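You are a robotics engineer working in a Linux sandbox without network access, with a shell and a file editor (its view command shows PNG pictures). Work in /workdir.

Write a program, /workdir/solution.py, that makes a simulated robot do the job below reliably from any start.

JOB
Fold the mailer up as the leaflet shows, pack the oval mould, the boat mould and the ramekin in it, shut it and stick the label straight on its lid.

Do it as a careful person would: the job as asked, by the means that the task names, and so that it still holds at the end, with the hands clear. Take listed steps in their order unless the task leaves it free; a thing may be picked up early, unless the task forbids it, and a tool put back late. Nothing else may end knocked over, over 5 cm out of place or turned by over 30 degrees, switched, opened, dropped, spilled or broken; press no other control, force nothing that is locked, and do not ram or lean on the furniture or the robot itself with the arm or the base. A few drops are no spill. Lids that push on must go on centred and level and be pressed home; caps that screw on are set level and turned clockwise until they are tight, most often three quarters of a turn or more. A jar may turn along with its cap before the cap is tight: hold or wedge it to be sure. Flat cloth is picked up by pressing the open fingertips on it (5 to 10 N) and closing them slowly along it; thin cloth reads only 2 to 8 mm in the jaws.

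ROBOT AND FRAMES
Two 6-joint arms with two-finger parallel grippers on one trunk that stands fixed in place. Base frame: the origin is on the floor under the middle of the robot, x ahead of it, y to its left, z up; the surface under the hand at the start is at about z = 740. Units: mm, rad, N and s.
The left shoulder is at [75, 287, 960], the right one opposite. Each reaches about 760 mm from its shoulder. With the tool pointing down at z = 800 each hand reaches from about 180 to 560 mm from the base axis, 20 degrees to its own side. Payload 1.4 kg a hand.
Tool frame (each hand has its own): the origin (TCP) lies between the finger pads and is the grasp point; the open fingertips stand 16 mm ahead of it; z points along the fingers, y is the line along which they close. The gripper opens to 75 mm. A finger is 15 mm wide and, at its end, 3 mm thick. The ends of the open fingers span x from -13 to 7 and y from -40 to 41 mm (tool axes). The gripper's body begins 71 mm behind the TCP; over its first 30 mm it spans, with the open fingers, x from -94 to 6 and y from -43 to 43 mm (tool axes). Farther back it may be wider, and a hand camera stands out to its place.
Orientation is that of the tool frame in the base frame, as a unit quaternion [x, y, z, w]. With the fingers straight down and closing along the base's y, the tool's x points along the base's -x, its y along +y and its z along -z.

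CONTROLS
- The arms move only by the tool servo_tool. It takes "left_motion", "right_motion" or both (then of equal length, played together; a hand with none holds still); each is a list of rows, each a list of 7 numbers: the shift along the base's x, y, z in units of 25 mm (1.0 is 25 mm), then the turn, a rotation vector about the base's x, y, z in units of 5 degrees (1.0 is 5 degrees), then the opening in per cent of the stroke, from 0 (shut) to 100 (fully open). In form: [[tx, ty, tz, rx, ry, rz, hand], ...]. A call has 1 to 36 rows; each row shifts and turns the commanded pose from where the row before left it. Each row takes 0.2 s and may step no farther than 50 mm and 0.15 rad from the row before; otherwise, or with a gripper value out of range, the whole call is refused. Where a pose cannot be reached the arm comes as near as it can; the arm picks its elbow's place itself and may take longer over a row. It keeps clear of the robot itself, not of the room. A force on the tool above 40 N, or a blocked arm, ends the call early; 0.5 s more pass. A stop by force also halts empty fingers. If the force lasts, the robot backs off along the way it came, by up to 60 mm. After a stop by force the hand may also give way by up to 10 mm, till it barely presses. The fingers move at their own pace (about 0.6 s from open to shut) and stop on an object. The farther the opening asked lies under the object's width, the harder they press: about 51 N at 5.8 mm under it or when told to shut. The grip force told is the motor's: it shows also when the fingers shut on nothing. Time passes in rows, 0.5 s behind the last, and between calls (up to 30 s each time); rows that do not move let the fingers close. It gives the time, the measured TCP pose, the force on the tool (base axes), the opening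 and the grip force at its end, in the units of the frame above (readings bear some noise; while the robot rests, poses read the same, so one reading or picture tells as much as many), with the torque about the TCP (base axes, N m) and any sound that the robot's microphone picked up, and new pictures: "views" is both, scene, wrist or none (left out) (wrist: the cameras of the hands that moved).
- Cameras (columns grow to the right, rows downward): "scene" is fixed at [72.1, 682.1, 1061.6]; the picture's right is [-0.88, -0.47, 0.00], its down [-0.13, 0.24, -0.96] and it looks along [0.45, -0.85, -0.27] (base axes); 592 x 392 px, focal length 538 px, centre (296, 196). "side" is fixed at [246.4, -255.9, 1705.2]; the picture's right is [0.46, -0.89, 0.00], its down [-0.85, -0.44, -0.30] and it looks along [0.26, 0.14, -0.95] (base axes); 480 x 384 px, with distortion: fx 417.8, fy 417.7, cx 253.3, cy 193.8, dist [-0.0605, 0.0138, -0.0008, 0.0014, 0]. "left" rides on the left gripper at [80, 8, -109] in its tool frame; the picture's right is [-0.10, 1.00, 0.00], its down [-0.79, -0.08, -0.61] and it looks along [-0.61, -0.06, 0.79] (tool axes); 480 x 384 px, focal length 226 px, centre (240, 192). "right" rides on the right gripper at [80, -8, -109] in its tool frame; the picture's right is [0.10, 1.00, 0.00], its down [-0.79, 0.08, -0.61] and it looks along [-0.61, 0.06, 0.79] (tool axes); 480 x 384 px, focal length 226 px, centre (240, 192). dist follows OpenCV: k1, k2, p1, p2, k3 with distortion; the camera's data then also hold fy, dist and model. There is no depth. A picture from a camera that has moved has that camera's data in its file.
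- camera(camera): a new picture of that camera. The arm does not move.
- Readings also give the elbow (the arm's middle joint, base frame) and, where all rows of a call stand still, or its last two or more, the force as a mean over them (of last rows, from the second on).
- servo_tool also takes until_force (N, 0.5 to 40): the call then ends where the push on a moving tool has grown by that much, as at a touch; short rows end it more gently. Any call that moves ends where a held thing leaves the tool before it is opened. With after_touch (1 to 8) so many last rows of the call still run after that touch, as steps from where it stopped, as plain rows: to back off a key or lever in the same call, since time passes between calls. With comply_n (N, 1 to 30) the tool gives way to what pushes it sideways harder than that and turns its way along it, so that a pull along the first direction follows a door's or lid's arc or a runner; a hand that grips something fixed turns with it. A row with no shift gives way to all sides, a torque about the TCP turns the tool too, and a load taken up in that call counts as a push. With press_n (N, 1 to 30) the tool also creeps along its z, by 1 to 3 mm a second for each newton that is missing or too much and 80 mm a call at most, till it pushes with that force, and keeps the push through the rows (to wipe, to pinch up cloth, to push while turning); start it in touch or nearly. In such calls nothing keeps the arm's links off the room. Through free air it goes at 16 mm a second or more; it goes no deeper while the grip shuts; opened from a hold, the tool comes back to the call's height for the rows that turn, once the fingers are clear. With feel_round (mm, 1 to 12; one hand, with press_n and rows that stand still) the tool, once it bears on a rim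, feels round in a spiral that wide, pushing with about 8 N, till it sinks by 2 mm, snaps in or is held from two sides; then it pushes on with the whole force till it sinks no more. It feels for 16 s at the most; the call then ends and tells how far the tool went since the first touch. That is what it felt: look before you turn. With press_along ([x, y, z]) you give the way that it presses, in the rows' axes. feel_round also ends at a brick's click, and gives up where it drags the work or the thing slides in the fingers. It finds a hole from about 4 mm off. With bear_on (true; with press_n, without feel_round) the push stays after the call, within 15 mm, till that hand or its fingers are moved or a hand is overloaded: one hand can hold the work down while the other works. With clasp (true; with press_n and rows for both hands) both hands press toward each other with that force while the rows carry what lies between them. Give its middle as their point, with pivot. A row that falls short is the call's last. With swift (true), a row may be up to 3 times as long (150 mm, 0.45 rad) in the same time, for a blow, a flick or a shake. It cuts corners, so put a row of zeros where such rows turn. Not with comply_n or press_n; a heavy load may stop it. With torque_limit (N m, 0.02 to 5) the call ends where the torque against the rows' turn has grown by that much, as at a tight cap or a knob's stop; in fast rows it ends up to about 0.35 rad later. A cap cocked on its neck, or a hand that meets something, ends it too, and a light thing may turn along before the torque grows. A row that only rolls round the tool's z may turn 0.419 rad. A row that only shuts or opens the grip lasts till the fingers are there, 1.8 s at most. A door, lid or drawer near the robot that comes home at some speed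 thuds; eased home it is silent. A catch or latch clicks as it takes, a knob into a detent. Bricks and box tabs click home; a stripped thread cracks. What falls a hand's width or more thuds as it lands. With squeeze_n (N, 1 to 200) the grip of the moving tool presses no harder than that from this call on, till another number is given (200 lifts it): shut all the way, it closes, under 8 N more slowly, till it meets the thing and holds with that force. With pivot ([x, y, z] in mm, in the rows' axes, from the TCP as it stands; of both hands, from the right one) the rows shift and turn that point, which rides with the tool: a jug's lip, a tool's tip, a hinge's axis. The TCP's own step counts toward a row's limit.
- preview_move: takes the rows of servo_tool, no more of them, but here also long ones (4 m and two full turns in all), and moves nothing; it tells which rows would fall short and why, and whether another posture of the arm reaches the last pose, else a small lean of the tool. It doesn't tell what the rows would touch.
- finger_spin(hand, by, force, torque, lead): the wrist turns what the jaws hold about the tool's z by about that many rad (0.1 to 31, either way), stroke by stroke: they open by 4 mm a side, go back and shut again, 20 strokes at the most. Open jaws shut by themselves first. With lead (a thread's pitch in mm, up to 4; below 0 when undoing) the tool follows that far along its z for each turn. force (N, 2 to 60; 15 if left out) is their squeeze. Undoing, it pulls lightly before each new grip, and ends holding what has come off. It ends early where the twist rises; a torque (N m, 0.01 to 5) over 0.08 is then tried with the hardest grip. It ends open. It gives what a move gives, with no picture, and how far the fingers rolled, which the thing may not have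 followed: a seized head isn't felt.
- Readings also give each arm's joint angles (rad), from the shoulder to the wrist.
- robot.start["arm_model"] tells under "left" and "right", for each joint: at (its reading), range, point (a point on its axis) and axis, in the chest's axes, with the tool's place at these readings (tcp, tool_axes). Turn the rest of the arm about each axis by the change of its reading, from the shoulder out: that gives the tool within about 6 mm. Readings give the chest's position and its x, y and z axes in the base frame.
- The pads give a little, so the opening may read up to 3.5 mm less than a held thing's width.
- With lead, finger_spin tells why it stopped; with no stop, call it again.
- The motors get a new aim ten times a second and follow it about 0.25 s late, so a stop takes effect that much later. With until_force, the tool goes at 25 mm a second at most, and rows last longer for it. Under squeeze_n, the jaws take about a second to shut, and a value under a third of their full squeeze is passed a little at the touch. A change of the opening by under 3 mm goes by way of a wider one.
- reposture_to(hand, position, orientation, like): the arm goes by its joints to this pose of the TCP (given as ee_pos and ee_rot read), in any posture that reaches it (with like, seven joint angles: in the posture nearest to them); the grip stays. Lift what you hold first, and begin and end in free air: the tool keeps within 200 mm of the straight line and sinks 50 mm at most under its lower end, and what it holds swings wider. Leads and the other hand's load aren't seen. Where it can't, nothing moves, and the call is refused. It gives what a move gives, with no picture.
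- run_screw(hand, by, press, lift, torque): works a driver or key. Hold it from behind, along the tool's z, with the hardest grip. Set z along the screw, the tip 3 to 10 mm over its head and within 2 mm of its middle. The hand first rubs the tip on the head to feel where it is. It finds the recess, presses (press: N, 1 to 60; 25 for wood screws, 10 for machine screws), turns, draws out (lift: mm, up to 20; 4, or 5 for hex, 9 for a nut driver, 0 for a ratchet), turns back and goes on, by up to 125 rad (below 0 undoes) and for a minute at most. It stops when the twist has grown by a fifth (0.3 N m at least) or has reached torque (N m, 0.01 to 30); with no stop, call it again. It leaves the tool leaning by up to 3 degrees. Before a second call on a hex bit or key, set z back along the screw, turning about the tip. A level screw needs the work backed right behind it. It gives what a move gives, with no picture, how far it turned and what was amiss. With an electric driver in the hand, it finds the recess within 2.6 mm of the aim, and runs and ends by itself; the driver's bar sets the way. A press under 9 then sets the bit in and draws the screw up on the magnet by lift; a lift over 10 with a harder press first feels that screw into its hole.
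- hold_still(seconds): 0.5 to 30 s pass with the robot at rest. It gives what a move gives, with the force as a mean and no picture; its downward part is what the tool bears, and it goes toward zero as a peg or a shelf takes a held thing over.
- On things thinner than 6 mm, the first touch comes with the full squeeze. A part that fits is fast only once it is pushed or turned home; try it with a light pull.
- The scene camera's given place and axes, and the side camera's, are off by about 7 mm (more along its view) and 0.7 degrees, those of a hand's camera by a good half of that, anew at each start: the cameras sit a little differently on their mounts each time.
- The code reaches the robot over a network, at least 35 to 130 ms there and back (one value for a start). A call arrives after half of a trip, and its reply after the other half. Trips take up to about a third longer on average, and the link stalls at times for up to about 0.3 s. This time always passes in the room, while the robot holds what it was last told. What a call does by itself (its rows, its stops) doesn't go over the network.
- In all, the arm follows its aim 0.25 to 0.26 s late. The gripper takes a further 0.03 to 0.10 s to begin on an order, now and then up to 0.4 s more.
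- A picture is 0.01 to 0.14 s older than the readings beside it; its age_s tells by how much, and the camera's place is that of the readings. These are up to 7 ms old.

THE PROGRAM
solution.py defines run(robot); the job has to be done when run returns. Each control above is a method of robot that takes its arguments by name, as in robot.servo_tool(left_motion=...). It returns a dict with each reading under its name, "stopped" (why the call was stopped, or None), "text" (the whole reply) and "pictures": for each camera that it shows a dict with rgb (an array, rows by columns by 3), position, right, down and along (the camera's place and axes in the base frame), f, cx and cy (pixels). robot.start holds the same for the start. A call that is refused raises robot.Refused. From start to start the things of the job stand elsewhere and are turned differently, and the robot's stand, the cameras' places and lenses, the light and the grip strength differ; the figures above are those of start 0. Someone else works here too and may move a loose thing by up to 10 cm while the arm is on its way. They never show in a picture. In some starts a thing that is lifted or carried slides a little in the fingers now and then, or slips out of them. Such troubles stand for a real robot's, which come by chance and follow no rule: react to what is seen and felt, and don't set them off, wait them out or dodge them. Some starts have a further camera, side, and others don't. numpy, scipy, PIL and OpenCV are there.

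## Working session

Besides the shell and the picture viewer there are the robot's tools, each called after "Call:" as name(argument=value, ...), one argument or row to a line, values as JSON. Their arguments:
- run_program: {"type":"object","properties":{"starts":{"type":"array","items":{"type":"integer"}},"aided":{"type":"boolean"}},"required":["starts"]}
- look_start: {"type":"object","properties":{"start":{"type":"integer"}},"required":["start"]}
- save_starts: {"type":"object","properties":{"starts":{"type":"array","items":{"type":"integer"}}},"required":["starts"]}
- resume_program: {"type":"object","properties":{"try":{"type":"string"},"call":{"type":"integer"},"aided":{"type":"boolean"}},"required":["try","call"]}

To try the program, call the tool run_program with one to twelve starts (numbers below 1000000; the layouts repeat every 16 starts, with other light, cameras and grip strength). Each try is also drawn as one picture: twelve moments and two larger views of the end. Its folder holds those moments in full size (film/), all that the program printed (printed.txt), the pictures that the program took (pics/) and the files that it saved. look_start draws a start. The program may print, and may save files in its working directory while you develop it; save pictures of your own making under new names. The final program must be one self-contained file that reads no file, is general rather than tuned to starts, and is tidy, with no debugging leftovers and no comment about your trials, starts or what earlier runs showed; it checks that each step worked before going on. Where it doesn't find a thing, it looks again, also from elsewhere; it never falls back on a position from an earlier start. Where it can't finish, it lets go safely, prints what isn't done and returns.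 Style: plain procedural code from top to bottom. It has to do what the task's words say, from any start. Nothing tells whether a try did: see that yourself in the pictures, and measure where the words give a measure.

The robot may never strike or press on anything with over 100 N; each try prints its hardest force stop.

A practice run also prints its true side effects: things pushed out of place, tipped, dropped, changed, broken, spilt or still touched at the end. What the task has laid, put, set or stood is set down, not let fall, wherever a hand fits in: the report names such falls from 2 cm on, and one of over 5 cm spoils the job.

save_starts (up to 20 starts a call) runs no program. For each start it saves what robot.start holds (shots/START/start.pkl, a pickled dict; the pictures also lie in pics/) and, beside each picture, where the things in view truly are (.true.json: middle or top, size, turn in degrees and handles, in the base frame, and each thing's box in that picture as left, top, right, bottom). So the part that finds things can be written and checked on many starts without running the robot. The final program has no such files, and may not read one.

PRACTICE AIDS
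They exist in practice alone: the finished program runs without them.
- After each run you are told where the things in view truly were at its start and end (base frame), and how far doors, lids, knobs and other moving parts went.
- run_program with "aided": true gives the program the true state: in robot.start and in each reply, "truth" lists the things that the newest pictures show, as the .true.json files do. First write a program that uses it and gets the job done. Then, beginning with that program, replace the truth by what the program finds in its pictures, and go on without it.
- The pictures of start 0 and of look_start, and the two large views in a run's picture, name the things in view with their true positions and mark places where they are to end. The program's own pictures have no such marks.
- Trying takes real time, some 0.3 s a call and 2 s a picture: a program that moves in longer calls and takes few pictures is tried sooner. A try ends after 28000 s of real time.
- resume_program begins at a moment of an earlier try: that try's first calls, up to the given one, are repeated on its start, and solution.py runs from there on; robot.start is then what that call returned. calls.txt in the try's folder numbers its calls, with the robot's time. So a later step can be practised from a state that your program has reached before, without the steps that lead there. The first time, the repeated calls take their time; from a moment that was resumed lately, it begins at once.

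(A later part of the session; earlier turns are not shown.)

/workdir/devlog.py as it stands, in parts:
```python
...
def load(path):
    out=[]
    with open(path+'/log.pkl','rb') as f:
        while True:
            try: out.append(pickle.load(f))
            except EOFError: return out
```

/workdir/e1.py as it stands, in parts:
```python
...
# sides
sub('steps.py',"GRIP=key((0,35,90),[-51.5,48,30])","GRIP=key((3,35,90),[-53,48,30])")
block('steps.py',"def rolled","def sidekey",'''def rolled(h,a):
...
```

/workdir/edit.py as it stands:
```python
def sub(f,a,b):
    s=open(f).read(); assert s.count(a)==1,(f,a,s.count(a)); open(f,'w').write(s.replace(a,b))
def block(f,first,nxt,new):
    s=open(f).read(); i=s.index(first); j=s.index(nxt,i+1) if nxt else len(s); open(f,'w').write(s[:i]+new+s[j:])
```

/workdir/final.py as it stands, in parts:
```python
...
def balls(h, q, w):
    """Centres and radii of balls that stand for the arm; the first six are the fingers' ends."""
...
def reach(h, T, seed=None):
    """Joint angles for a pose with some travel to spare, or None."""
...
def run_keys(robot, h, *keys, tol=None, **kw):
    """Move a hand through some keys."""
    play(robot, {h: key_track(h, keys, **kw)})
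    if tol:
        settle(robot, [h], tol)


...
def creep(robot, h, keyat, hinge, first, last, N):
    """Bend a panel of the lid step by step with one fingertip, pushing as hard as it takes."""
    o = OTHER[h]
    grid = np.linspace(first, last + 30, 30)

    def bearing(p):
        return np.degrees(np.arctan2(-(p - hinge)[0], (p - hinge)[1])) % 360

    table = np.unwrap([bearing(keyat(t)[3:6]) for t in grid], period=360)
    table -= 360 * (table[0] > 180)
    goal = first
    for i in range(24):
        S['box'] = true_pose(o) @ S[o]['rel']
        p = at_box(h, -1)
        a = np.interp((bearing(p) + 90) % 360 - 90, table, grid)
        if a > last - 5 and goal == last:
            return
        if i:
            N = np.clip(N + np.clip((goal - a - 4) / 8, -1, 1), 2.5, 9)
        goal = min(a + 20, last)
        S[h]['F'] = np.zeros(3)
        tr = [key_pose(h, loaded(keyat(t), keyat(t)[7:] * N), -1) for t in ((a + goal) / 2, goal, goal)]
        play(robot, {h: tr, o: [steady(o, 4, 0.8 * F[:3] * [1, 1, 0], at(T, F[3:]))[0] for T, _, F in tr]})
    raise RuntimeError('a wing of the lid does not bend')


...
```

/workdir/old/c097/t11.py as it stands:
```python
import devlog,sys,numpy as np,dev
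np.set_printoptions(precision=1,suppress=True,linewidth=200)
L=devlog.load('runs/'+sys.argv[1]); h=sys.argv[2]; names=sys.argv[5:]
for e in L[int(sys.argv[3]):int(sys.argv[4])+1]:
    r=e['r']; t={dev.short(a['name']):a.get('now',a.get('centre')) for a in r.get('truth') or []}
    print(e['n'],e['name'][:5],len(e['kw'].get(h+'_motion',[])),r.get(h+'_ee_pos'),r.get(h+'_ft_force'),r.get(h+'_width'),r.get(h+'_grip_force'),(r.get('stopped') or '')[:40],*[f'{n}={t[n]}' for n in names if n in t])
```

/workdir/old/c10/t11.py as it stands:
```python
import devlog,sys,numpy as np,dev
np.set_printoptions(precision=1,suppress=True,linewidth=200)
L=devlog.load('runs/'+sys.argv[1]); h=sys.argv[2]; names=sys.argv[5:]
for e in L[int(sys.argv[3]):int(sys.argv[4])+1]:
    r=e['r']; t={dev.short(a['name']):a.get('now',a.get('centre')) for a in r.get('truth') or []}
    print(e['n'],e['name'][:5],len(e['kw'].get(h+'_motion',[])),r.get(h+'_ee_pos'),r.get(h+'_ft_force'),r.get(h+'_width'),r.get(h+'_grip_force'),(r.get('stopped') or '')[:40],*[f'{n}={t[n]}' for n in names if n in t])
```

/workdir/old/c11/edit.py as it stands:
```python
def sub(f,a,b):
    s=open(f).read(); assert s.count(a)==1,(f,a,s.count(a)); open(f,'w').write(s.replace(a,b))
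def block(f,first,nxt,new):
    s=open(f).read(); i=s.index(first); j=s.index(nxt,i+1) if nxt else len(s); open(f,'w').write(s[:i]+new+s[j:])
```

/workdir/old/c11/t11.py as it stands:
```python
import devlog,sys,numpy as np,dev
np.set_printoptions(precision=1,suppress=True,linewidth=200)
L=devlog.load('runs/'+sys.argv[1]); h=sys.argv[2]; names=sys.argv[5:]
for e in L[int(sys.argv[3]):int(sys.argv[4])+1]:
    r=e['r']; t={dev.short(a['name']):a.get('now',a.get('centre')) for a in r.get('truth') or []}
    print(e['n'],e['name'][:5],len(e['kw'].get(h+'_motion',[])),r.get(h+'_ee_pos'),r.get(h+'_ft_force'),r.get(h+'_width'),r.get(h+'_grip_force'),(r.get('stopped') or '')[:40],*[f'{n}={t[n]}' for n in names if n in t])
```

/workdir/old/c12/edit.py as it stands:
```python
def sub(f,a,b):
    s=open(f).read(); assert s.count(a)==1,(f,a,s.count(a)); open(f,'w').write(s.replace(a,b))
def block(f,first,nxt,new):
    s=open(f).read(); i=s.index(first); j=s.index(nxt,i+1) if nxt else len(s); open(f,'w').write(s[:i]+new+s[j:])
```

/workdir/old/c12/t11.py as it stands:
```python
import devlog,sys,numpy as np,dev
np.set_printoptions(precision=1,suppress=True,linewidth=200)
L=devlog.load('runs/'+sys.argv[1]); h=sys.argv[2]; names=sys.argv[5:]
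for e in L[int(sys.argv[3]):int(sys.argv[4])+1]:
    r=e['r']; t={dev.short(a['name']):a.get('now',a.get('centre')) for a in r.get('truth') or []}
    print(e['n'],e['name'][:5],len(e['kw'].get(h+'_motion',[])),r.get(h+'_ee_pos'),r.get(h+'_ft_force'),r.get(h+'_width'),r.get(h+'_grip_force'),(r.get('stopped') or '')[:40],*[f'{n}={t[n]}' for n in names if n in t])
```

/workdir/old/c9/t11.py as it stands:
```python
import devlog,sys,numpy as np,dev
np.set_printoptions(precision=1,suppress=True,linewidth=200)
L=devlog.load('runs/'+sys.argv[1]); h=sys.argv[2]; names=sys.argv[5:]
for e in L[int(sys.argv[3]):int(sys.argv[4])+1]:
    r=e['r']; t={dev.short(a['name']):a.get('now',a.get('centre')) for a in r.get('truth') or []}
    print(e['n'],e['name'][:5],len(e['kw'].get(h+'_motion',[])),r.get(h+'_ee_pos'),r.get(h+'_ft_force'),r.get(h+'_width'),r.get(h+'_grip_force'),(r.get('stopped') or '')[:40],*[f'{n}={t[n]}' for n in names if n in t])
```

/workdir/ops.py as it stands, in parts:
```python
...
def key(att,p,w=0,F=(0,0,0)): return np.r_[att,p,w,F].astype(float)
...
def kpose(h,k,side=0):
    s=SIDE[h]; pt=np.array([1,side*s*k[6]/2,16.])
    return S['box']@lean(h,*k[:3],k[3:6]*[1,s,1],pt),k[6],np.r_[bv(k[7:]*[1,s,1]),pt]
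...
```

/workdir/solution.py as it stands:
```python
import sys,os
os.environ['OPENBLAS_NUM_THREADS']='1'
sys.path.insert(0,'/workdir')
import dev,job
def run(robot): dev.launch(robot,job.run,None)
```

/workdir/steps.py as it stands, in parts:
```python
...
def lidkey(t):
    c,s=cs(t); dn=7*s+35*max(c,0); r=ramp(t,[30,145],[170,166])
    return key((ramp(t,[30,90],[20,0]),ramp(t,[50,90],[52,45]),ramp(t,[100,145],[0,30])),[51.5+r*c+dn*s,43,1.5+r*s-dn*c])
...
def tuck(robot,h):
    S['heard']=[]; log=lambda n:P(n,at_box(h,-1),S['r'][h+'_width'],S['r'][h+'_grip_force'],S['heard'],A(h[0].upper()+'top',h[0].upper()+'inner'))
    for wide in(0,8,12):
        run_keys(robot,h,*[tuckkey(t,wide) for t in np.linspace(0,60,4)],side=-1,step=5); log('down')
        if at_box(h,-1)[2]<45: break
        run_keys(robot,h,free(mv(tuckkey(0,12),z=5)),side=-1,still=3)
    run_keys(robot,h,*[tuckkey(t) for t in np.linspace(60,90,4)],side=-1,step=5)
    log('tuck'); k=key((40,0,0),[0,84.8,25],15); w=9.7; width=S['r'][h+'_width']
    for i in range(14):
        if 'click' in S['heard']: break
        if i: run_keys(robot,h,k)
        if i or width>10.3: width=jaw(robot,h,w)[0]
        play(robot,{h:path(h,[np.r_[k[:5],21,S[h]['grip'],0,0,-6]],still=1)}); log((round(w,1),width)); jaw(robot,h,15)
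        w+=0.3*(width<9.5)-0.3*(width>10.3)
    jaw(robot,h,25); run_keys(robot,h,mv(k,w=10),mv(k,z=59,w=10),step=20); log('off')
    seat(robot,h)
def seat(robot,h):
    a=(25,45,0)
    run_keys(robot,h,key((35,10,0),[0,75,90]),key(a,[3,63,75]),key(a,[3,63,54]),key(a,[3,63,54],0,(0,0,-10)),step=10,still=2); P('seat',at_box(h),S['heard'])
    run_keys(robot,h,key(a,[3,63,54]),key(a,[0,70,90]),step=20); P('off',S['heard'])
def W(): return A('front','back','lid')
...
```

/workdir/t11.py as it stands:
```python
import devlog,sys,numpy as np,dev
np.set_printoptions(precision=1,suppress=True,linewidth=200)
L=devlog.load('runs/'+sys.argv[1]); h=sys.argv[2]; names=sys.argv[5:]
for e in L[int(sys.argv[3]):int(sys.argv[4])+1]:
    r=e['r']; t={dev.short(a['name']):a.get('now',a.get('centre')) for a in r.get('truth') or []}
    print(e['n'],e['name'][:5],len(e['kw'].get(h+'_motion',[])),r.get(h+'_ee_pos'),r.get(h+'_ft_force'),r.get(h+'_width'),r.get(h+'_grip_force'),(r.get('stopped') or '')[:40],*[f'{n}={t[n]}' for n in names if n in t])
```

```bash
cd /workdir && cat > /tmp/e.py <<'E'
from edit import sub
sub('steps.py',"for i in range(14):","for i in range(24):")
sub('steps.py',"w+=0.3*(width<9.5)-0.3*(width>10.3)","w+=0.25*(width<9.15)-0.25*(width>9.95)")
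sub('steps.py',"key(a,[3,63,54],0,(0,0,-10)),step=10,still=2)","key(a,[3,63,54],0,(0,0,-20)),step=10,still=2)")
sub('steps.py',"    run_keys(robot,h,key(a,[3,63,54]),key(a,[0,70,90]),step=20)","    run_keys(robot,h,key(a,[3,63,54],0,(0,0,-10)),key(a,[3,63,54]),key(a,[0,70,90]),step=20)")
E
PYTHONPATH=. python3 /tmp/e.py; grep -h "NEAR" runs/110_*/out.txt | cut -d' ' -f2- | sort | uniq -c | sort -rn | head; grep -c " strip " runs/110_*/out.txt | tr '\n' ' '; grep -h " near " runs/110_*/out.txt | cut -d' ' -f3- | head -94 | tr '\n' ' '
```

```text
     26 NEAR right {'feeder': -4}
      8 NEAR right {'feeder': -2}
      7 NEAR right {'feeder': -3}
      3 NEAR right {'feeder': 5}
      1 NEAR right {'wall': -2}
      1 NEAR right {'leaflet': 5}
      1 NEAR right {'leaflet': 2}
      1 NEAR right {'leaflet': -14}
      1 NEAR right {'leaflet': -10}
      1 NEAR right {'feeder': 4}
runs/110_start80/out.txt:2 runs/110_start81/out.txt:2 runs/110_start82/out.txt:2 runs/110_start83/out.txt:2 runs/110_start84/out.txt:4 runs/110_start85/out.txt:2 runs/110_start86/out.txt:2 runs/110_start87/out.txt:2 runs/110_start88/out.txt:2 runs/110_start89/out.txt:2 runs/110_start90/out.txt:2 runs/110_start91/out.txt:2 [-0.8 -0.3 -0.7] [-2.5 -0.8 -0.4] [ 1.2 -0.5 -0.1] [ 0.2 -0.5  0.6] [ 1.2 -0.   1.6] [0.  0.1 1.3] [0.  0.1 1.5] [-0.5  0.3 -0. ] [ 1.  -0.4  0.7] [-0.6 -0.1 -1.2] [0.6 0.4 2.3] [ 0.7  2.  -0. ] [-2.3 -1.8 -1.9] [-0.6 -0.4 -1.4] [ 0.3 -0.2 -0.6] [ 2.1 -0.   0.4] [-1.6  0.1 -1.3] [2.2 0.5 0.5] [-0.7 -0.3 -0.6] [ 0.2 -0.3 -0.9] [-1.1  0.7 -0.3] [ 0.5  0.5 -0.6] [ 1.1 -1.3  4.5] [ 0.8  0.7 -1. ] [ 0.3 -0.8  0.3] [ 1.  -0.8  1.4] [ 0.2 -0.2  0.6] [1.  0.1 0.2] [-0.7 -0.5 -0.4] [-0.8 -2.7 -1. ] [ 0.  -2.4 -0.4] [-3.  -0.9 -3.7] [-2.  -0.4 -2.4] [-1.5  0.5 -0.9] [ 0.5 -0.3  0.5] [-1.7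  1.1 -0.7] [-0.8 -1.1  0.4] [-1.  -1.3 -0.5] [ 0.2 -0.5  1.5] [-1.4  0.5 -0.8] [-1.   0.3 -0.1] [1.  0.2 2.2] [ 0.  -0.2  0.7] [-0.7 -0.1  0.4] [1.6 0.3 1.7] [-0.9  0.5 -1.2] [ 1.2 -1.7  1.4] [-0.7  1.  -2.4] [-1.6 -0.2 -2.5] [-0.1  1.6 -1.2] [0.8 0.5 1.1] [1.1 0.3 1.6] [ 0.2 -0.4 -0.1] [-0.8 -0.5  0.4] [-0.7 -0.3 -0.2] [-2.1  0.9 -0.2] [-0.9 -2.6 -0.3] [-0.2 -0.7  0.5] [ 0.4 -0.1  1.2] [ 0.2 -0.   0.6] [-1.  -0.4 -1.2] [ 0.5 -0.4 -1.1] [ 0.4 -0.1  0.9] [-0.5 -0.3  0.2] [ 0.4 -0.6  0.5] [-0.7 -0.5  0.5] [ 1.  -0.2 -0.3] [ 0.7 -0.5  1. ] [-0.3  0.2  0.8] [-1.2  1.2 -0.9] [ 0.1 -0.2  0.1] [-2.9  1.  -1.3] [-0.4 -0.5  1.9] [-3.1  0.3 -3.9] [-0.5 -0.7 -1.5] [-1.3  2.8 -0. ] [-1.7  1.8 -0.5] [-0.1  0.9 -0.1] [ 0.1 -0.6  1.6] [-0.  -0.5  1.2] [-4.3  0.3 -5.8] [-0.2  0.8 -0.3] [-0.6 -0.  -1. ] [0.6 0.4 1.3] [-0.4 -0.4  0.1] [ 1.5 -1.7  1.1] [-1.5  0.6 -1.7] [0.1 0.8 1. ] [-0.  -0.2 -0.4] [-1.6  0.2 -1.1] [ 0.7 -0.8  0.6] [ 0.2  0.8 -0.4] [0.7 0.4 1.4] [ 0.2 -0.1 -0.4] 
```

```bash
cd /workdir && grep -B3 -A2 "NEAR right {'\(leaflet\|wall\)" runs/110_*/out.txt | sed 's/runs.110_start//;s/out.txt//' | cut -c1-170; grep -B4 -A3 "would meet" runs/110_start83/out.txt | cut -c1-200; grep -B4 -A1 " strip " runs/110_start84/out.txt | cut -c1-140
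```

```text
82/-693 NEAR right {'feeder': -4}
82/-694 NEAR right {'feeder': -4}
82/-695 NEAR right {'feeder': -4}
82/:698 NEAR right {'wall': -2}
82/-699 taken [  41.8 -364.8  139. ] yaw 21 40 [855.0, 903.0] tip [  21.7 -371.5  162.2] [-20.7 190.5 134. ] [398.  -8.]
82/-701 MARK label
--
85/-136 off Lfear=-36 Rfear=-36 front=79 @[393.0, -36.0, 741.0] 1 t0
85/-140 obs left 0.82 moved [4.3 6.6] -1.1 err [-1.1  3.2] -0.3  front=79 fearL=-39 fearR=-34
85/-144 MARK front
85/:144 NEAR right {'leaflet': 5}
85/-145 by [224.7  81.   45.6]  @[393.0, -36.0, 742.0] 1 t0
85/:145 NEAR right {'leaflet': 2}
85/-147 lid [-55.4  43.3 125.9] Ltop=2 front=86 lid=7 @[393.0, -36.0, 742.0] 1 t0
85/-149 (array([10. , 36. , 47.7]), array([0., 0., 0.])) [-3.8 39.3 51.2] Lbear=-7 back=140 @[393.0, -36.0, 741.0] 1 t0
--
88/-129 off Lfear=-35 Rfear=-35 front=79 @[361.0, -30.0, 741.0] 1 t0
88/-133 obs left 0.82 moved [4.1 7.4] -0.9 err [-2.5  1.9] -1.0  front=83 fearL=-38 fearR=-35
88/-139 MARK front
88/:139 NEAR right {'leaflet': -10}
88/-140 by [225.2  81.6  44.8]  @[361.0, -30.0, 742.0] 1 t0
88/:140 NEAR right {'leaflet': -14}
88/-142 lid [-56.1  43.8 126.1] Ltop=2 front=83 lid=7 @[361.0, -30.0, 742.0] 1 t0
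88/-144 (array([10. , 36. , 47.7]), array([0., 0., 0.])) [ 0.4 36.6 52.5] Lbear=-7 back=140 @[361.0, -30.0, 742.0] 1 t0
656 swing right [-110, 130, 0] 1 [68, 12]
659 over [  3.7 -23.8  97. ] yaw 0 40 [812.0, 861.0] tip [-18.9 -16.8 115.9] [ 40.8 128.4 142.9] [402. -42.]
662 trim [ 2.3 -4.5] 0.6210670977530056
664 laid [  0.7 -25.   69. ] yaw 0 3 [800.0, 818.0] tip [-28.8 -17.2  72.8] [ 38.1  37.  172.8] [402. -42.]
672 NOTE right row 3 (row 3: the arm would meet the other arm; short by 3.0 mm and 0.017 rad)
673 out [ -2.3 -24.2  60. ] yaw 0 3 [799.0, 802.0] tip [-52.9 -17.   68.9] [ 31.2 -22.9  59.3] [401. -43.]
675 swing right [-50, 0, 0] 18 [47, 153]
686 end [ -1.2 -25.1  59. ] yaw 0 3 [797.0, 801.0] tip [ -49.  -185.   189.9] [ 39.8  41.3 169.5] [400. -42.]
598 MARK _fold_wings
602 obs left 0.63 moved [-1.3  2.1] 0.8 err [-2.2  1.7] -0.7  outerR~79 topR~79
607 felt [ 1.7 82.2 51.4] lid=-2 @[379.0, 5.0, 741.0] 3 t0
612 over [ 1.4 87.6 75.9] 9.2  @[379.0, 5.0, 741.0] 3 t0
613 strip [ 2.7 84.6 63.1] 9.8  @[379.0, 5.0, 741.0] 3 t0
614 strip [-0.  84.9 58.7] [-1.6, 3.2, 24.5] Lfear=90 Linner=85 Ltop=94 @[379.0, 5.0, 741.0] 3 t0
618 obs right 0.57 moved [1.8 2.2] 0.5 err [-0.2  2.4] -0.2  outerL~77
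--
639 2.5 [ 13.6 -10.1 123.3] [-59.  -10.5 142.4] 75.1 flap=57.7 lid=28.8 back=91.3 [-2.5 83.  58.8]  @[380.0, 4.0, 741.0] 4 t0
647 obs left 0.63 moved [-2.3 -0.6] -0.5 err [-2.7  2. ] -0.1  outerR~80 topR~79 wingR~83
653 felt [-16.8  83.4  51.2] lid=12 @[380.0, 0.0, 741.0] 4 t0
655 over [-14.9  89.   74.7] 8.7  @[380.0, 0.0, 741.0] 4 t0
656 strip [-15.1  83.3  62.1] 9.4  @[380.0, -1.0, 741.0] 4 t0
657 strip [-21.6  85.   54.9] [0.6, 3.6, 25.9]  @[380.0, -1.0, 741.0] 4 t0
661 obs right 0.57 moved [1.6 1.9] 0.9 err [-0.9  1.6] -0.3  outerL~79
```

```bash
cd /workdir && awk '$1>=628&&$1<=640' runs/110_start84/out.txt | cut -c1-170; awk '$1>=661&&$1<=700' runs/110_start84/out.txt | cut -c1-150 | grep "tip\|reopen\|off\| at \| on "; grep -h " tip \[" runs/110_start8[0-3]/out.txt | grep lag | cut -c1-120; cat > /tmp/a.py <<'E'
import pickle
from job import *
S.update(pickle.load(open('runs/110_start88/mark_front.pkl','rb'))[1])
print(S['table'][:2,3],S['edge'],S['box'][:2,3])
k=lidkey(20); out=np.r_[0,0,0,0,40,14,0,0,0,0]
for kk in (key((20,42,0),[170,165,130]),k+out*2,k+out,k,lidkey(30),lidkey(45),lidkey(60)):
    q=reach(R,kpose(R,kk)[0]); c,r=balls(R,q,0); p=at(inv(S['table']),c); g=np.maximum((398+0.45*p[:,2]-p[:,0])*0.9,p[:,1]-634)-r; i=g.argmin(); print(i,g[i],p[i],r[i])
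E
PYTHONPATH=. python3 /tmp/a.py
```

```text
631 obs right 0.57 moved [ 0.6 -1.8] 0.6 err [-0.5  1.7] -0.6  flap=58 outerL~79
632 MARK flap
635 at [ 91.3 -11.  135.4] [ 16.3 -11.  135.9] 75.0 flap=59.3 lid=-8.2 back=85.0 [-2.1 83.2 59.2] lid=-8 @[380.0, 4.0, 741.0] 4 t0
636 on [ 50.2 -10.7 132.1] [-24.4 -10.7 140.4] 75.0 flap=59.2 lid=-0.4 back=90.5 [-2.1 83.2 59.2] back=90 lid=-0 @[380.0, 4.0, 741.0] 4 t0
637 tip [ 21.4 -12.  137.4] [ 28.6 -10.5 129.2] N 1.5 lag 3.2 lid=15 @[380.0, 4.0, 741.0] 4 t0
638 tip [ -2.8 -12.  123.3] [ 14.1 -10.2 123.4] N 1.8 lag 12.6 lid=29 @[380.0, 4.0, 741.0] 4 t0
639 tip [ -2.8 -12.  123.3] [ 13.6 -10.1 123.3] N 3.3 lag 12.2 flap=58 @[380.0, 4.0, 741.0] 4 t0
639 2.5 [ 13.6 -10.1 123.3] [-59.  -10.5 142.4] 75.1 flap=57.7 lid=28.8 back=91.3 [-2.5 83.  58.8]  @[380.0, 4.0, 741.0] 4 t0
664 reopened [ 41.1 -13.4 151.2] flap=32.2 lid=-11.3 back~91.3 flap=32 lid=-11 @[380.0, -1.0, 741.0] 4 t0
665 off flap~32.2 lid=-1.9 back=85.1 back=85 lid=-2 @[380.0, -1.0, 741.0] 4 t0
676 off [  8.3  52.  206.6] 30.4 flap=63.4 lid~-6.9 back=85.0 Lwing=92.0 Rwing=92.1 flap=63 @[380.0, -2.0, 741.0] 4 t0
684 at [ 92.5 -11.7 137.1] [ 17.3 -11.5 137.2] 75.2 flap=63.4 lid=-8.9 back~85.0 [-21.5  84.3  55.4] lid=-9 @[380.0, -2.0, 741.0] 4 t0
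685 on [ 49.4 -11.1 135.4] [-25.4 -11.  143.2] 75.2 flap=63.3 lid=-0.8 back~85.0 [-21.7  84.1  55.7] lid=-1 @[380.0, -2.0, 741.0] 4 t0
686 tip [ 21.4 -12.  137.4] [ 25.8 -10.2 132.1] N 1.5 lag 1.8 lid=17 @[380.0, -2.0, 742.0] 4 t0
687 tip [ -2.8 -12.  123.3] [  9.3 -10.  124.3] N 1.7 lag 9.6 lid=32 @[380.0, -2.0, 742.0] 4 t0
688 tip [ -2.8 -12.  123.3] [ -4.1 -10.7 122.2] N 2.8 lag -1.7 lid=41 @[379.0, -2.0, 741.0] 4 t0
625 tip [ 21.4 -12.  137.4] [ 28.4  -8.8 130.5] N 1.5 lag 3.6 lid=17 @[382.0, 1.0, 741.0] 0 t0
626 tip [ -2.8 -12.  123.3] [  5.7 -11.4 124.9] N 1.9 lag 7.4 lid=36 @[382.0, 1.0, 741.0] 0 t0
627 tip [ -2.8 -12.  123.3] [ -4.3 -12.  123.4] N 2.7 lag -1.0 lid=43 @[382.0, 1.0, 741.0] 0 t0
637 tip [ 21.4 -12.  137.4] [ 28.1 -10.5 131.9] N 1.5 lag 3.9 lid=17 @[396.0, 6.0, 741.0] 3 t0
638 tip [ -2.8 -12.  123.3] [  7.2 -12.2 124.7] N 1.9 lag 8.3 lid=35 @[396.0, 6.0, 741.0] 3 t0
639 tip [ -2.8 -12.  123.3] [ -4.7 -12.5 121.7] N 2.9 lag -2.5 lid=43 @[396.0, 6.0, 741.0] 3 t0
653 tip [ 21.4 -12.  137.4] [ 27.2 -11.3 132.9] N 1.5 lag 3.5 lid=17 @[398.0, -8.0, 741.0] -2 t0
654 tip [ -2.8 -12.  123.3] [  4.6 -13.8 124.6] N 1.9 lag 6.4 lid=36 @[398.0, -8.0, 741.0] -2 t0
655 tip [ -2.8 -12.  123.3] [ -1.4 -13.4 122. ] N 2.6 lag 0.2 lid=41 @[398.0, -8.0, 741.0] -2 t0
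601 tip [ 21.4 -12.  137.4] [ 28.2  -9.2 129.6] N 1.5 lag 3.1 back=91 lid=17 @[403.0, -42.0, 741.0] -3 t0
602 tip [ -2.8 -12.  123.3] [  4.7 -10.9 123.5] N 1.8 lag 5.7 lid=36 @[403.0, -42.0, 741.0] -3 t0
603 tip [ -2.8 -12.  123.3] [ -2.1 -10.9 121.8] N 2.5 lag -0.5 lid=40 @[403.0, -42.0, 741.0] -3 t0
  File "/tmp/a.py", line 2, in <module>
    from job import *
  File "/workdir/job.py", line 1, in <module>
    from label import *
  File "/workdir/label.py", line 1, in <module>
    from pre import *
  File "/workdir/pre.py", line 1, in <module>
    from begin import *
  File "/workdir/begin.py", line 1, in <module>
    from pack import *
  File "/workdir/pack.py", line 1, in <module>
    from lid import *
  File "/workdir/lid.py", line 1, in <module>
    from steps import *
  File "/workdir/steps.py", line 1, in <module>
    from seen import *
  File "/workdir/seen.py", line 1, in <module>
    from ops import *
  File "/workdir/ops.py", line 1, in <module>
    from cal import *
  File "/workdir/cal.py", line 2, in <module>
    from vis import *
  File "/workdir/vis.py", line 1, in <module>
    import numpy as np, cv2
ModuleNotFoundError: No module named 'cv2'
```

```bash
cd /workdir && PYTHONPATH=.:$PYTHONPATH python3 /tmp/a.py; python3 t11.py runs/110_start88 right 138 143 | cut -c1-200; ls runs/110_start88/film runs/110_start88/pics | head -40 | tr '\n' ' '
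```

```text
[ 199.8 -534.6] 202.11622037198015 [357.8 -28.2]
11 79.17244250588831 [380.9 269.  192. ] 14.0
11 -4.81419037654951 [434.  301.8 102.6] 14.0
11 -10.200076864210683 [433.6 341.8  88.6] 14.0
11 -15.607784912128796 [433.4 381.8  74.6] 14.0
11 3.741787797395819 [425.7 381.7 105.3] 14.0
11 33.58467174578565 [410.5 385.6 145.3] 14.0
11 73.01689577760385 [382.2 391.2 179.8] 14.0
runs/110_start88/film: 00_0s.png 01_36s.png 02_90s.png 03_131s.png 04_186s.png 05_289s.png 06_403s.png 07_620s.png 08_725s.png 09_849s.png 10_1045s.png 11_1219s.png  runs/110_start88/pics: 000_left.json 000_left.png 000_right.json 000_right.png 000_scene.json 000_scene.png 000_side.json 000_side.png 003_left.json 003_left.png 006_right.json 006_right.png 009_left.json 009_left.png 012_right.json 012_right.png 015_left.json 015_left.png 019_left.json 019_left.png 023_left.json 023_left.png 026_left.json 026_left.png 030_right.json Traceback (most recent call last):
  File "/workdir/t11.py", line 3, in <module>
    L=devlog.load('runs/'+sys.argv[1]); h=sys.argv[2]; names=sys.argv[5:]
  File "/workdir/devlog.py", line 16, in load
    with open(path+'/log.pkl','rb') as f:
         ~~~~^^^^^^^^^^^^^^^^^^^^^^
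FileNotFoundError: [Errno 2] No such file or directory: 'runs/runs/110_start88/log.pkl'
```

```bash
cd /workdir && python3 t11.py 110_start88 right 138 143 | cut -c1-200; sed -n '140,143p' runs/110_start88/calls.txt | cut -c1-300; grep -h "NEAR right {'leaflet" runs/10[458]_*/out.txt | sort | uniq -c; grep -l "NEAR right {'leaflet': -" runs/10[458]_*/out.txt
```

```text
138 servo 0 [374.7, -94.8, 751.0] [0.5, -0.6, 25.1] 0.1 41.2 
139 servo 7 [387.2, -126.0, 819.9] [-1.0, 0.1, -2.6] 0.1 40.8 
140 servo 17 [580.8, -118.6, 792.2] [0.1, -1.4, 3.0] 0.1 40.6 
141 servo 36 [313.8, -80.8, 881.6] [6.3, 0.2, -1.2] 0.1 41.1 
142 servo 2 [304.6, -80.7, 875.9] [6.7, 0.6, -0.9] 0.1 41.0 
143 servo 9 [349.0, -71.8, 815.8] [-4.0, -3.9, 4.1] 0.1 40.8 
140 235.5 s servo_tool
141 243.4 s servo_tool
142 244.4 s servo_tool
143 246.8 s servo_tool
      1 129 NEAR right {'leaflet': 2}
      1 130 NEAR right {'leaflet': -2}
      1 140 NEAR right {'leaflet': 5}
      1 142 NEAR right {'leaflet': -6}
      1 142 NEAR right {'leaflet': 4}
      1 143 NEAR right {'leaflet': -9}
      1 163 NEAR right {'leaflet': 2}
      1 176 NEAR right {'leaflet': -3}
      1 177 NEAR right {'leaflet': -7}
      1 183 NEAR right {'leaflet': 5}
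      1 184 NEAR right {'leaflet': 1}
      1 189 NEAR right {'leaflet': -7}
      1 190 NEAR right {'leaflet': -12}
runs/104_start47/out.txt
runs/104_start54/out.txt
runs/108_start72/out.txt
runs/108_start79/out.txt
```

View /workdir/runs/110_start88/pics/000_side.png

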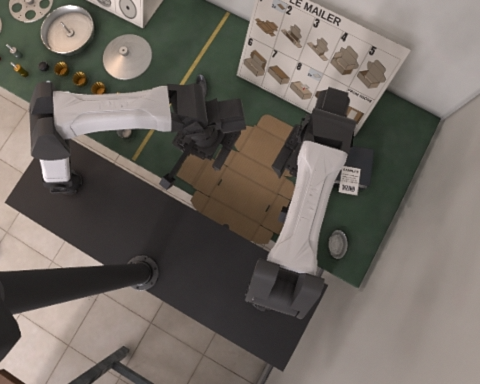

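```bash
cd /workdir && python3 build.py | tail -2 && cp final.py solution.py && cd /tmp && python3 -c "
import importlib.util as u
s=u.spec_from_file_location('s','/workdir/solution.py'); m=u.module_from_spec(s); s.loader.exec_module(m); print('ok')"; cd /workdir; python3 -m pyflakes solution.py 2>&1 | head; grep -n "print(\|open(\|pickle\|dev\." solution.py
```

```text
dropped ['campose'] dropped ['rob'] dropped ['A'] dropped ['true_box'] dropped ['angles'] dropped ['sync'] dropped ['trace'] dropped ['W'] dropped ['thing'] 
lines 2809
ok
python3.13: No module named pyflakes
2123:def reopen(robot, h):
2164:            reopen(robot, RIGHT)
2802:            print(f"Stopped: {trouble}. Not done: {', '.join(name for _, name in STEPS[k:])}.")
2807:        print('The mailer is folded, packed, shut and labelled.')
```

Call:
run_program(
  starts=[92,93,94,95,96,97,98,99,100,101,102,103],
)

```text
start 92: the program ran to its end; ended at 1344 s after 756 calls; force stops 0; side effects: none; picture: runs/111_start92/film.png
truly, at the start (base frame, mm): mailer middle [437.0, 12.0, 741.0], turned -60.0 degrees; oval mould middle [419.0, -245.0, 749.0], turned -64.0 degrees; mailer inside top [440.0, 14.0, 743.0], turned -60.0 degrees; boat mould middle [356.0, 181.0, 751.0], turned 27.0 degrees; ramekin middle [585.0, 287.0, 751.0], turned -96.0 degrees; label middle [516.0, -356.0, 815.0], turned -82.0 degrees; mailer right front ear middle [422.0, -121.0, 741.0], turned to -0.0 degrees (shut 90.0, open 0.0); mailer front wall middle [367.0, -28.0, 741.0], turned to -0.0 degrees (shut 90.0, open 0.0); mailer right outer wall middle [495.0, -90.0, 741.0], turned to -0.0 degrees (shut 90.0, open 0.0); mailer right wall top middle [511.0, -118.0, 741.0], turned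 to 0.0 degrees (shut 90.0, open 0.0); mailer right inner wall middle [527.0, -146.0, 741.0], turned to 0.0 degrees (shut 90.0, open 0.0); mailer left inner wall middle [347.0, 169.0, 741.0], turned to 0.0 degrees (shut 90.0, open 0.0); mailer left wall top middle [363.0, 142.0, 741.0], turned to -0.0 degrees (shut 90.0, open 0.0); mailer left outer wall middle [379.0, 114.0, 741.0], turned to -0.0 degrees (shut 90.0, open 0.0); mailer left front ear middle [315.0, 66.0, 742.0], turned to -0.0 degrees (shut 90.0, open 0.0); mailer left back ear middle [452.0, 144.0, 741.0], turned to 0.0 degrees (shut 90.0, open 0.0)
truly, at the end (base frame, mm): mailer middle [357.0, -17.0, 741.0], turned -96.0 degrees; mailer inside top [361.0, -17.0, 743.0], turned -96.0 degrees; boat mould middle [348.0, -66.0, 751.0], turned 60.0 degrees; ramekin middle [375.0, -29.0, 754.0], turned -178.0 degrees; label middle [358.0, -34.0, 807.0], turned -96.0 degrees; mailer right wall top middle [348.0, -102.0, 799.0], turned to 92.7 degrees (shut 90.0, open 0.0); mailer left wall top middle [365.0, 68.0, 799.0], turned to 94.4 degrees (shut 90.0, open 0.0); mailer right lid wing middle [347.0, -92.0, 784.0], turned to 92.2 degrees (shut 90.0, open 0.0); mailer right outer wall middle [348.0, -105.0, 771.0], turned to 89.5 degrees (shut 90.0, open 0.0); mailer right front ear middle [317.0, -98.0, 771.0], turned to 89.4 degrees (shut 90.0, open 0.0); mailer right inner wall middle [348.0, -98.0, 771.0], turned to 86.6 degrees (shut 90.0, open 0.0); mailer left front ear middle [334.0, 71.0, 771.0], turned to 89.4 degrees (shut 90.0, open 0.0); mailer left lid wing middle [362.0, 59.0, 784.0], turned to 91.7 degrees (shut 90.0, open 0.0); mailer left outer wall middle [365.0, 71.0, 771.0],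 turned to 89.5 degrees (shut 90.0, open 0.0); mailer right back ear middle [376.0, -104.0, 769.0], turned to 89.5 degrees (shut 90.0, open 0.0); mailer left inner wall middle [365.0, 64.0, 771.0], turned to 84.9 degrees (shut 90.0, open 0.0)
truly, parts that move: mailer right front ear turns from 90 (shut) to 0 (open) degrees: -0 at the start, -76.6 to 165.3 on the way, 89.4 at the end; mailer front wall turns from 90 (shut) to 0 (open) degrees: -0 at the start, -0.1 to 160.7 on the way, 85 at the end; mailer right outer wall turns from 90 (shut) to 0 (open) degrees: -0 at the start, -0 to 90 on the way, 89.5 at the end; mailer right wall top turns from 90 (shut) to 0 (open) degrees: 0 at the start, 0 to 98.7 on the way, 92.7 at the end; mailer right inner wall turns from 90 (shut) to 0 (open) degrees: 0 at the start, -0.1 to 109.7 on the way, 86.6 at the end; mailer left inner wall turns from 90 (shut) to 0 (open) degrees: 0 at the start, 0 to 102.4 on the way, 84.9 at the end; mailer left wall top turns from 90 (shut) to 0 (open) degrees: -0 at the start, -0.2 to 98.9 on the way, 94.4 at the end; mailer left outer wall turns from 90 (shut) to 0 (open) degrees: -0 at the start, -0.2 to 90.5 on the way, 89.5 at the end
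Stopped: the label is not seen on the lid. Not done: the label.

start 93: the program ran to its end; ended at 646 s after 347 calls; force stops 0; side effects: none; picture: runs/111_start93/film.png
truly, at the start (base frame, mm): mailer middle [347.0, 46.0, 741.0], turned -83.0 degrees; oval mould middle [323.0, -254.0, 749.0], turned 2.0 degrees; mailer inside top [351.0, 47.0, 743.0], turned -83.0 degrees; boat mould middle [601.0, 220.0, 748.0], turned -169.0 degrees; ramekin middle [408.0, 311.0, 751.0], turned -78.0 degrees; label middle [470.0, -311.0, 815.0], turned -69.0 degrees; plain silver cup middle [318.0, 550.0, 753.0], turned -154.0 degrees; plain silver cup middle [318.0, 475.0, 753.0], turned -141.0 degrees; fluted gold cup middle [394.0, 550.0, 753.0], turned -154.0 degrees; plain silver cup middle [318.0, 625.0, 753.0], turned -167.0 degrees; fluted gold cup middle [394.0, 475.0, 753.0], turned -141.0 degrees; fluted gold cup middle [394.0, 625.0, 753.0], turned -167.0 degrees; plain silver cup middle [318.0, 400.0, 753.0], turned -128.0 degrees; fluted gold cup middle [394.0, 400.0, 753.0], turned -128.0 degrees; fluted gold cup middle [394.0, 700.0, 753.0], turned 180.0 degrees; mailer right front ear middle [282.0, -70.0, 741.0], turned to -0.0 degrees (shut 90.0, open 0.0)
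truly, at the end (base frame, mm): mailer middle [394.0, 25.0, 742.0], turned -92.0 degrees; oval mould middle [323.0, -254.0, 749.0], turned 2.0 degrees; mailer inside top [398.0, 25.0, 743.0], turned -92.0 degrees; boat mould middle [601.0, 220.0, 748.0], turned -169.0 degrees; ramekin middle [408.0, 311.0, 751.0], turned -78.0 degrees; label middle [470.0, -311.0, 815.0], turned -69.0 degrees; mailer left lid wing middle [451.0, 122.0, 850.0], turned to -1.3 degrees (shut 90.0, open 0.0); mailer left wall top middle [396.0, 110.0, 799.0], turned to 94.6 degrees (shut 90.0, open 0.0); mailer left front ear middle [365.0, 111.0, 770.0], turned to 89.4 degrees (shut 90.0, open 0.0); mailer left outer wall middle [396.0, 114.0, 771.0], turned to 89.5 degrees (shut 90.0, open 0.0); mailer left inner wall middle [396.0, 107.0, 771.0], turned to 84.7 degrees (shut 90.0, open 0.0); mailer right lid wing middle [445.0, -74.0, 850.0], turned to -0.0 degrees (shut 90.0, open 0.0); mailer left back ear middle [425.0, 109.0, 769.0], turned to 89.5 degrees (shut 90.0, open 0.0); mailer tuck flap middle [453.0, 23.0, 924.0], turned to 0.0 degrees (shut 90.0, open 0.0); mailer right wall top middle [391.0, -60.0, 799.0], turned to 94.9 degrees (shut 90.0, open 0.0); mailer lid middle [448.0, 24.0, 849.0], turned to -4.8 degrees (shut 90.0, open 0.0)
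truly, parts that move: mailer right front ear turns from 90 (shut) to 0 (open) degrees: -0 at the start, -78.9 to 166.7 on the way, 89.4 at the end; mailer left front ear turns from 90 (shut) to 0 (open) degrees: -0 at the start, -78.9 to 164.6 on the way, 89.4 at the end; mailer left outer wall turns from 90 (shut) to 0 (open) degrees: -0 at the start, -0.2 to 90.4 on the way, 89.5 at the end; mailer left wall top turns from 90 (shut) to 0 (open) degrees: -0 at the start, -0 to 98.8 on the way, 94.6 at the end; mailer left inner wall turns from 90 (shut) to 0 (open) degrees: -0 at the start, -0.1 to 108.8 on the way, 84.7 at the end; mailer front wall turns from 90 (shut) to 0 (open) degrees: 0 at the start, -0.1 to 161.5 on the way, 86.3 at the end; mailer left back ear turns from 90 (shut) to 0 (open) degrees: 0 at the start, -49.9 to 172 on the way, 89.5 at the end; mailer right inner wall turns from 90 (shut) to 0 (open) degrees: -0 at the start, -0 to 110.1 on the way, 84.4 at the end
Stopped: no place for the oval. Not done: packing, the lid's wings, shutting the lid, the label.

start 94: the program ran to its end; ended at 1268 s after 748 calls; force stops 0; side effects: none; picture: runs/111_start94/film.png
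truly, at the start (base frame, mm): mailer middle [436.0, -7.0, 741.0], turned -84.0 degrees; oval mould middle [444.0, -297.0, 749.0], turned -34.0 degrees; mailer inside top [440.0, -7.0, 743.0], turned -84.0 degrees; boat mould middle [524.0, 210.0, 748.0], turned -6.0 degrees; ramekin middle [393.0, 255.0, 751.0], turned 132.0 degrees; label middle [542.0, -271.0, 815.0], turned -78.0 degrees; mailer left front ear middle [347.0, 92.0, 741.0], turned to -0.0 degrees (shut 90.0, open 0.0); mailer left wall top middle [422.0, 142.0, 741.0], turned to -0.0 degrees (shut 90.0, open 0.0); mailer right front ear middle [368.0, -121.0, 741.0], turned to -0.0 degrees (shut 90.0, open 0.0); mailer left inner wall middle [419.0, 174.0, 741.0], turned to -0.0 degrees (shut 90.0, open 0.0); mailer left outer wall middle [425.0, 110.0, 741.0], turned to -0.0 degrees (shut 90.0, open 0.0); mailer front wall middle [356.0, -15.0, 741.0], turned to 0.0 degrees (shut 90.0, open 0.0); mailer right outer wall middle [447.0, -124.0, 741.0], turned to -0.0 degrees (shut 90.0, open 0.0); mailer right wall top middle [450.0, -156.0, 741.0], turned to -0.0 degrees (shut 90.0, open 0.0); mailer right inner wall middle [453.0, -187.0, 741.0], turned to -0.0 degrees (shut 90.0, open 0.0); mailer left back ear middle [504.0, 108.0, 741.0], turned to 0.0 degrees (shut 90.0, open 0.0)
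truly, at the end (base frame, mm): mailer middle [380.0, 53.0, 741.0], turned -89.0 degrees; oval mould middle [378.0, 98.0, 752.0], turned -78.0 degrees; mailer inside top [384.0, 53.0, 743.0], turned -89.0 degrees; boat mould middle [376.0, 4.0, 751.0], turned 78.0 degrees; ramekin middle [383.0, 46.0, 754.0], turned -46.0 degrees; label middle [382.0, 32.0, 799.0], turned -88.0 degrees; mailer left wall top middle [379.0, 138.0, 799.0], turned to 94.4 degrees (shut 90.0, open 0.0); mailer left front ear middle [349.0, 138.0, 770.0], turned to 89.4 degrees (shut 90.0, open 0.0); mailer left outer wall middle [379.0, 141.0, 771.0], turned to 89.5 degrees (shut 90.0, open 0.0); mailer left lid wing middle [380.0, 129.0, 776.0], turned to 92.9 degrees (shut 90.0, open 0.0); mailer left inner wall middle [379.0, 134.0, 771.0], turned to 84.9 degrees (shut 90.0, open 0.0); mailer left back ear middle [407.0, 138.0, 769.0], turned to 89.5 degrees (shut 90.0, open 0.0); mailer lid middle [381.0, 53.0, 797.0], turned to 91.4 degrees (shut 90.0, open 0.0); mailer front wall middle [327.0, 52.0, 770.0], turned to 87.1 degrees (shut 90.0, open 0.0); mailer right wall top middle [382.0, -32.0, 799.0], turned to 93.4 degrees (shut 90.0, open 0.0); mailer tuck flap middle [331.0, 52.0, 769.0], turned to 88.0 degrees (shut 90.0, open 0.0)
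truly, parts that move: mailer left front ear turns from 90 (shut) to 0 (open) degrees: -0 at the start, -78.9 to 164.9 on the way, 89.4 at the end; mailer left wall top turns from 90 (shut) to 0 (open) degrees: -0 at the start, -0 to 98.8 on the way, 94.4 at the end; mailer right front ear turns from 90 (shut) to 0 (open) degrees: -0 at the start, -78.9 to 163.5 on the way, 89.4 at the end; mailer left inner wall turns from 90 (shut) to 0 (open) degrees: -0 at the start, -0.1 to 108.8 on the way, 84.9 at the end; mailer left outer wall turns from 90 (shut) to 0 (open) degrees: -0 at the start, -0.4 to 90.4 on the way, 89.5 at the end; mailer front wall turns from 90 (shut) to 0 (open) degrees: 0 at the start, 0 to 161.7 on the way, 87.1 at the end; mailer right outer wall turns from 90 (shut) to 0 (open) degrees: -0 at the start, -0 to 90.4 on the way, 89.5 at the end; mailer right wall top turns from 90 (shut) to 0 (open) degrees: -0 at the start, -0 to 99.2 on the way, 93.4 at the end
The mailer is folded, packed, shut and labelled.

start 95: the program ran to its end; ended at 1287 s after 733 calls; force stops 0; side effects: none; picture: runs/111_start95/film.png
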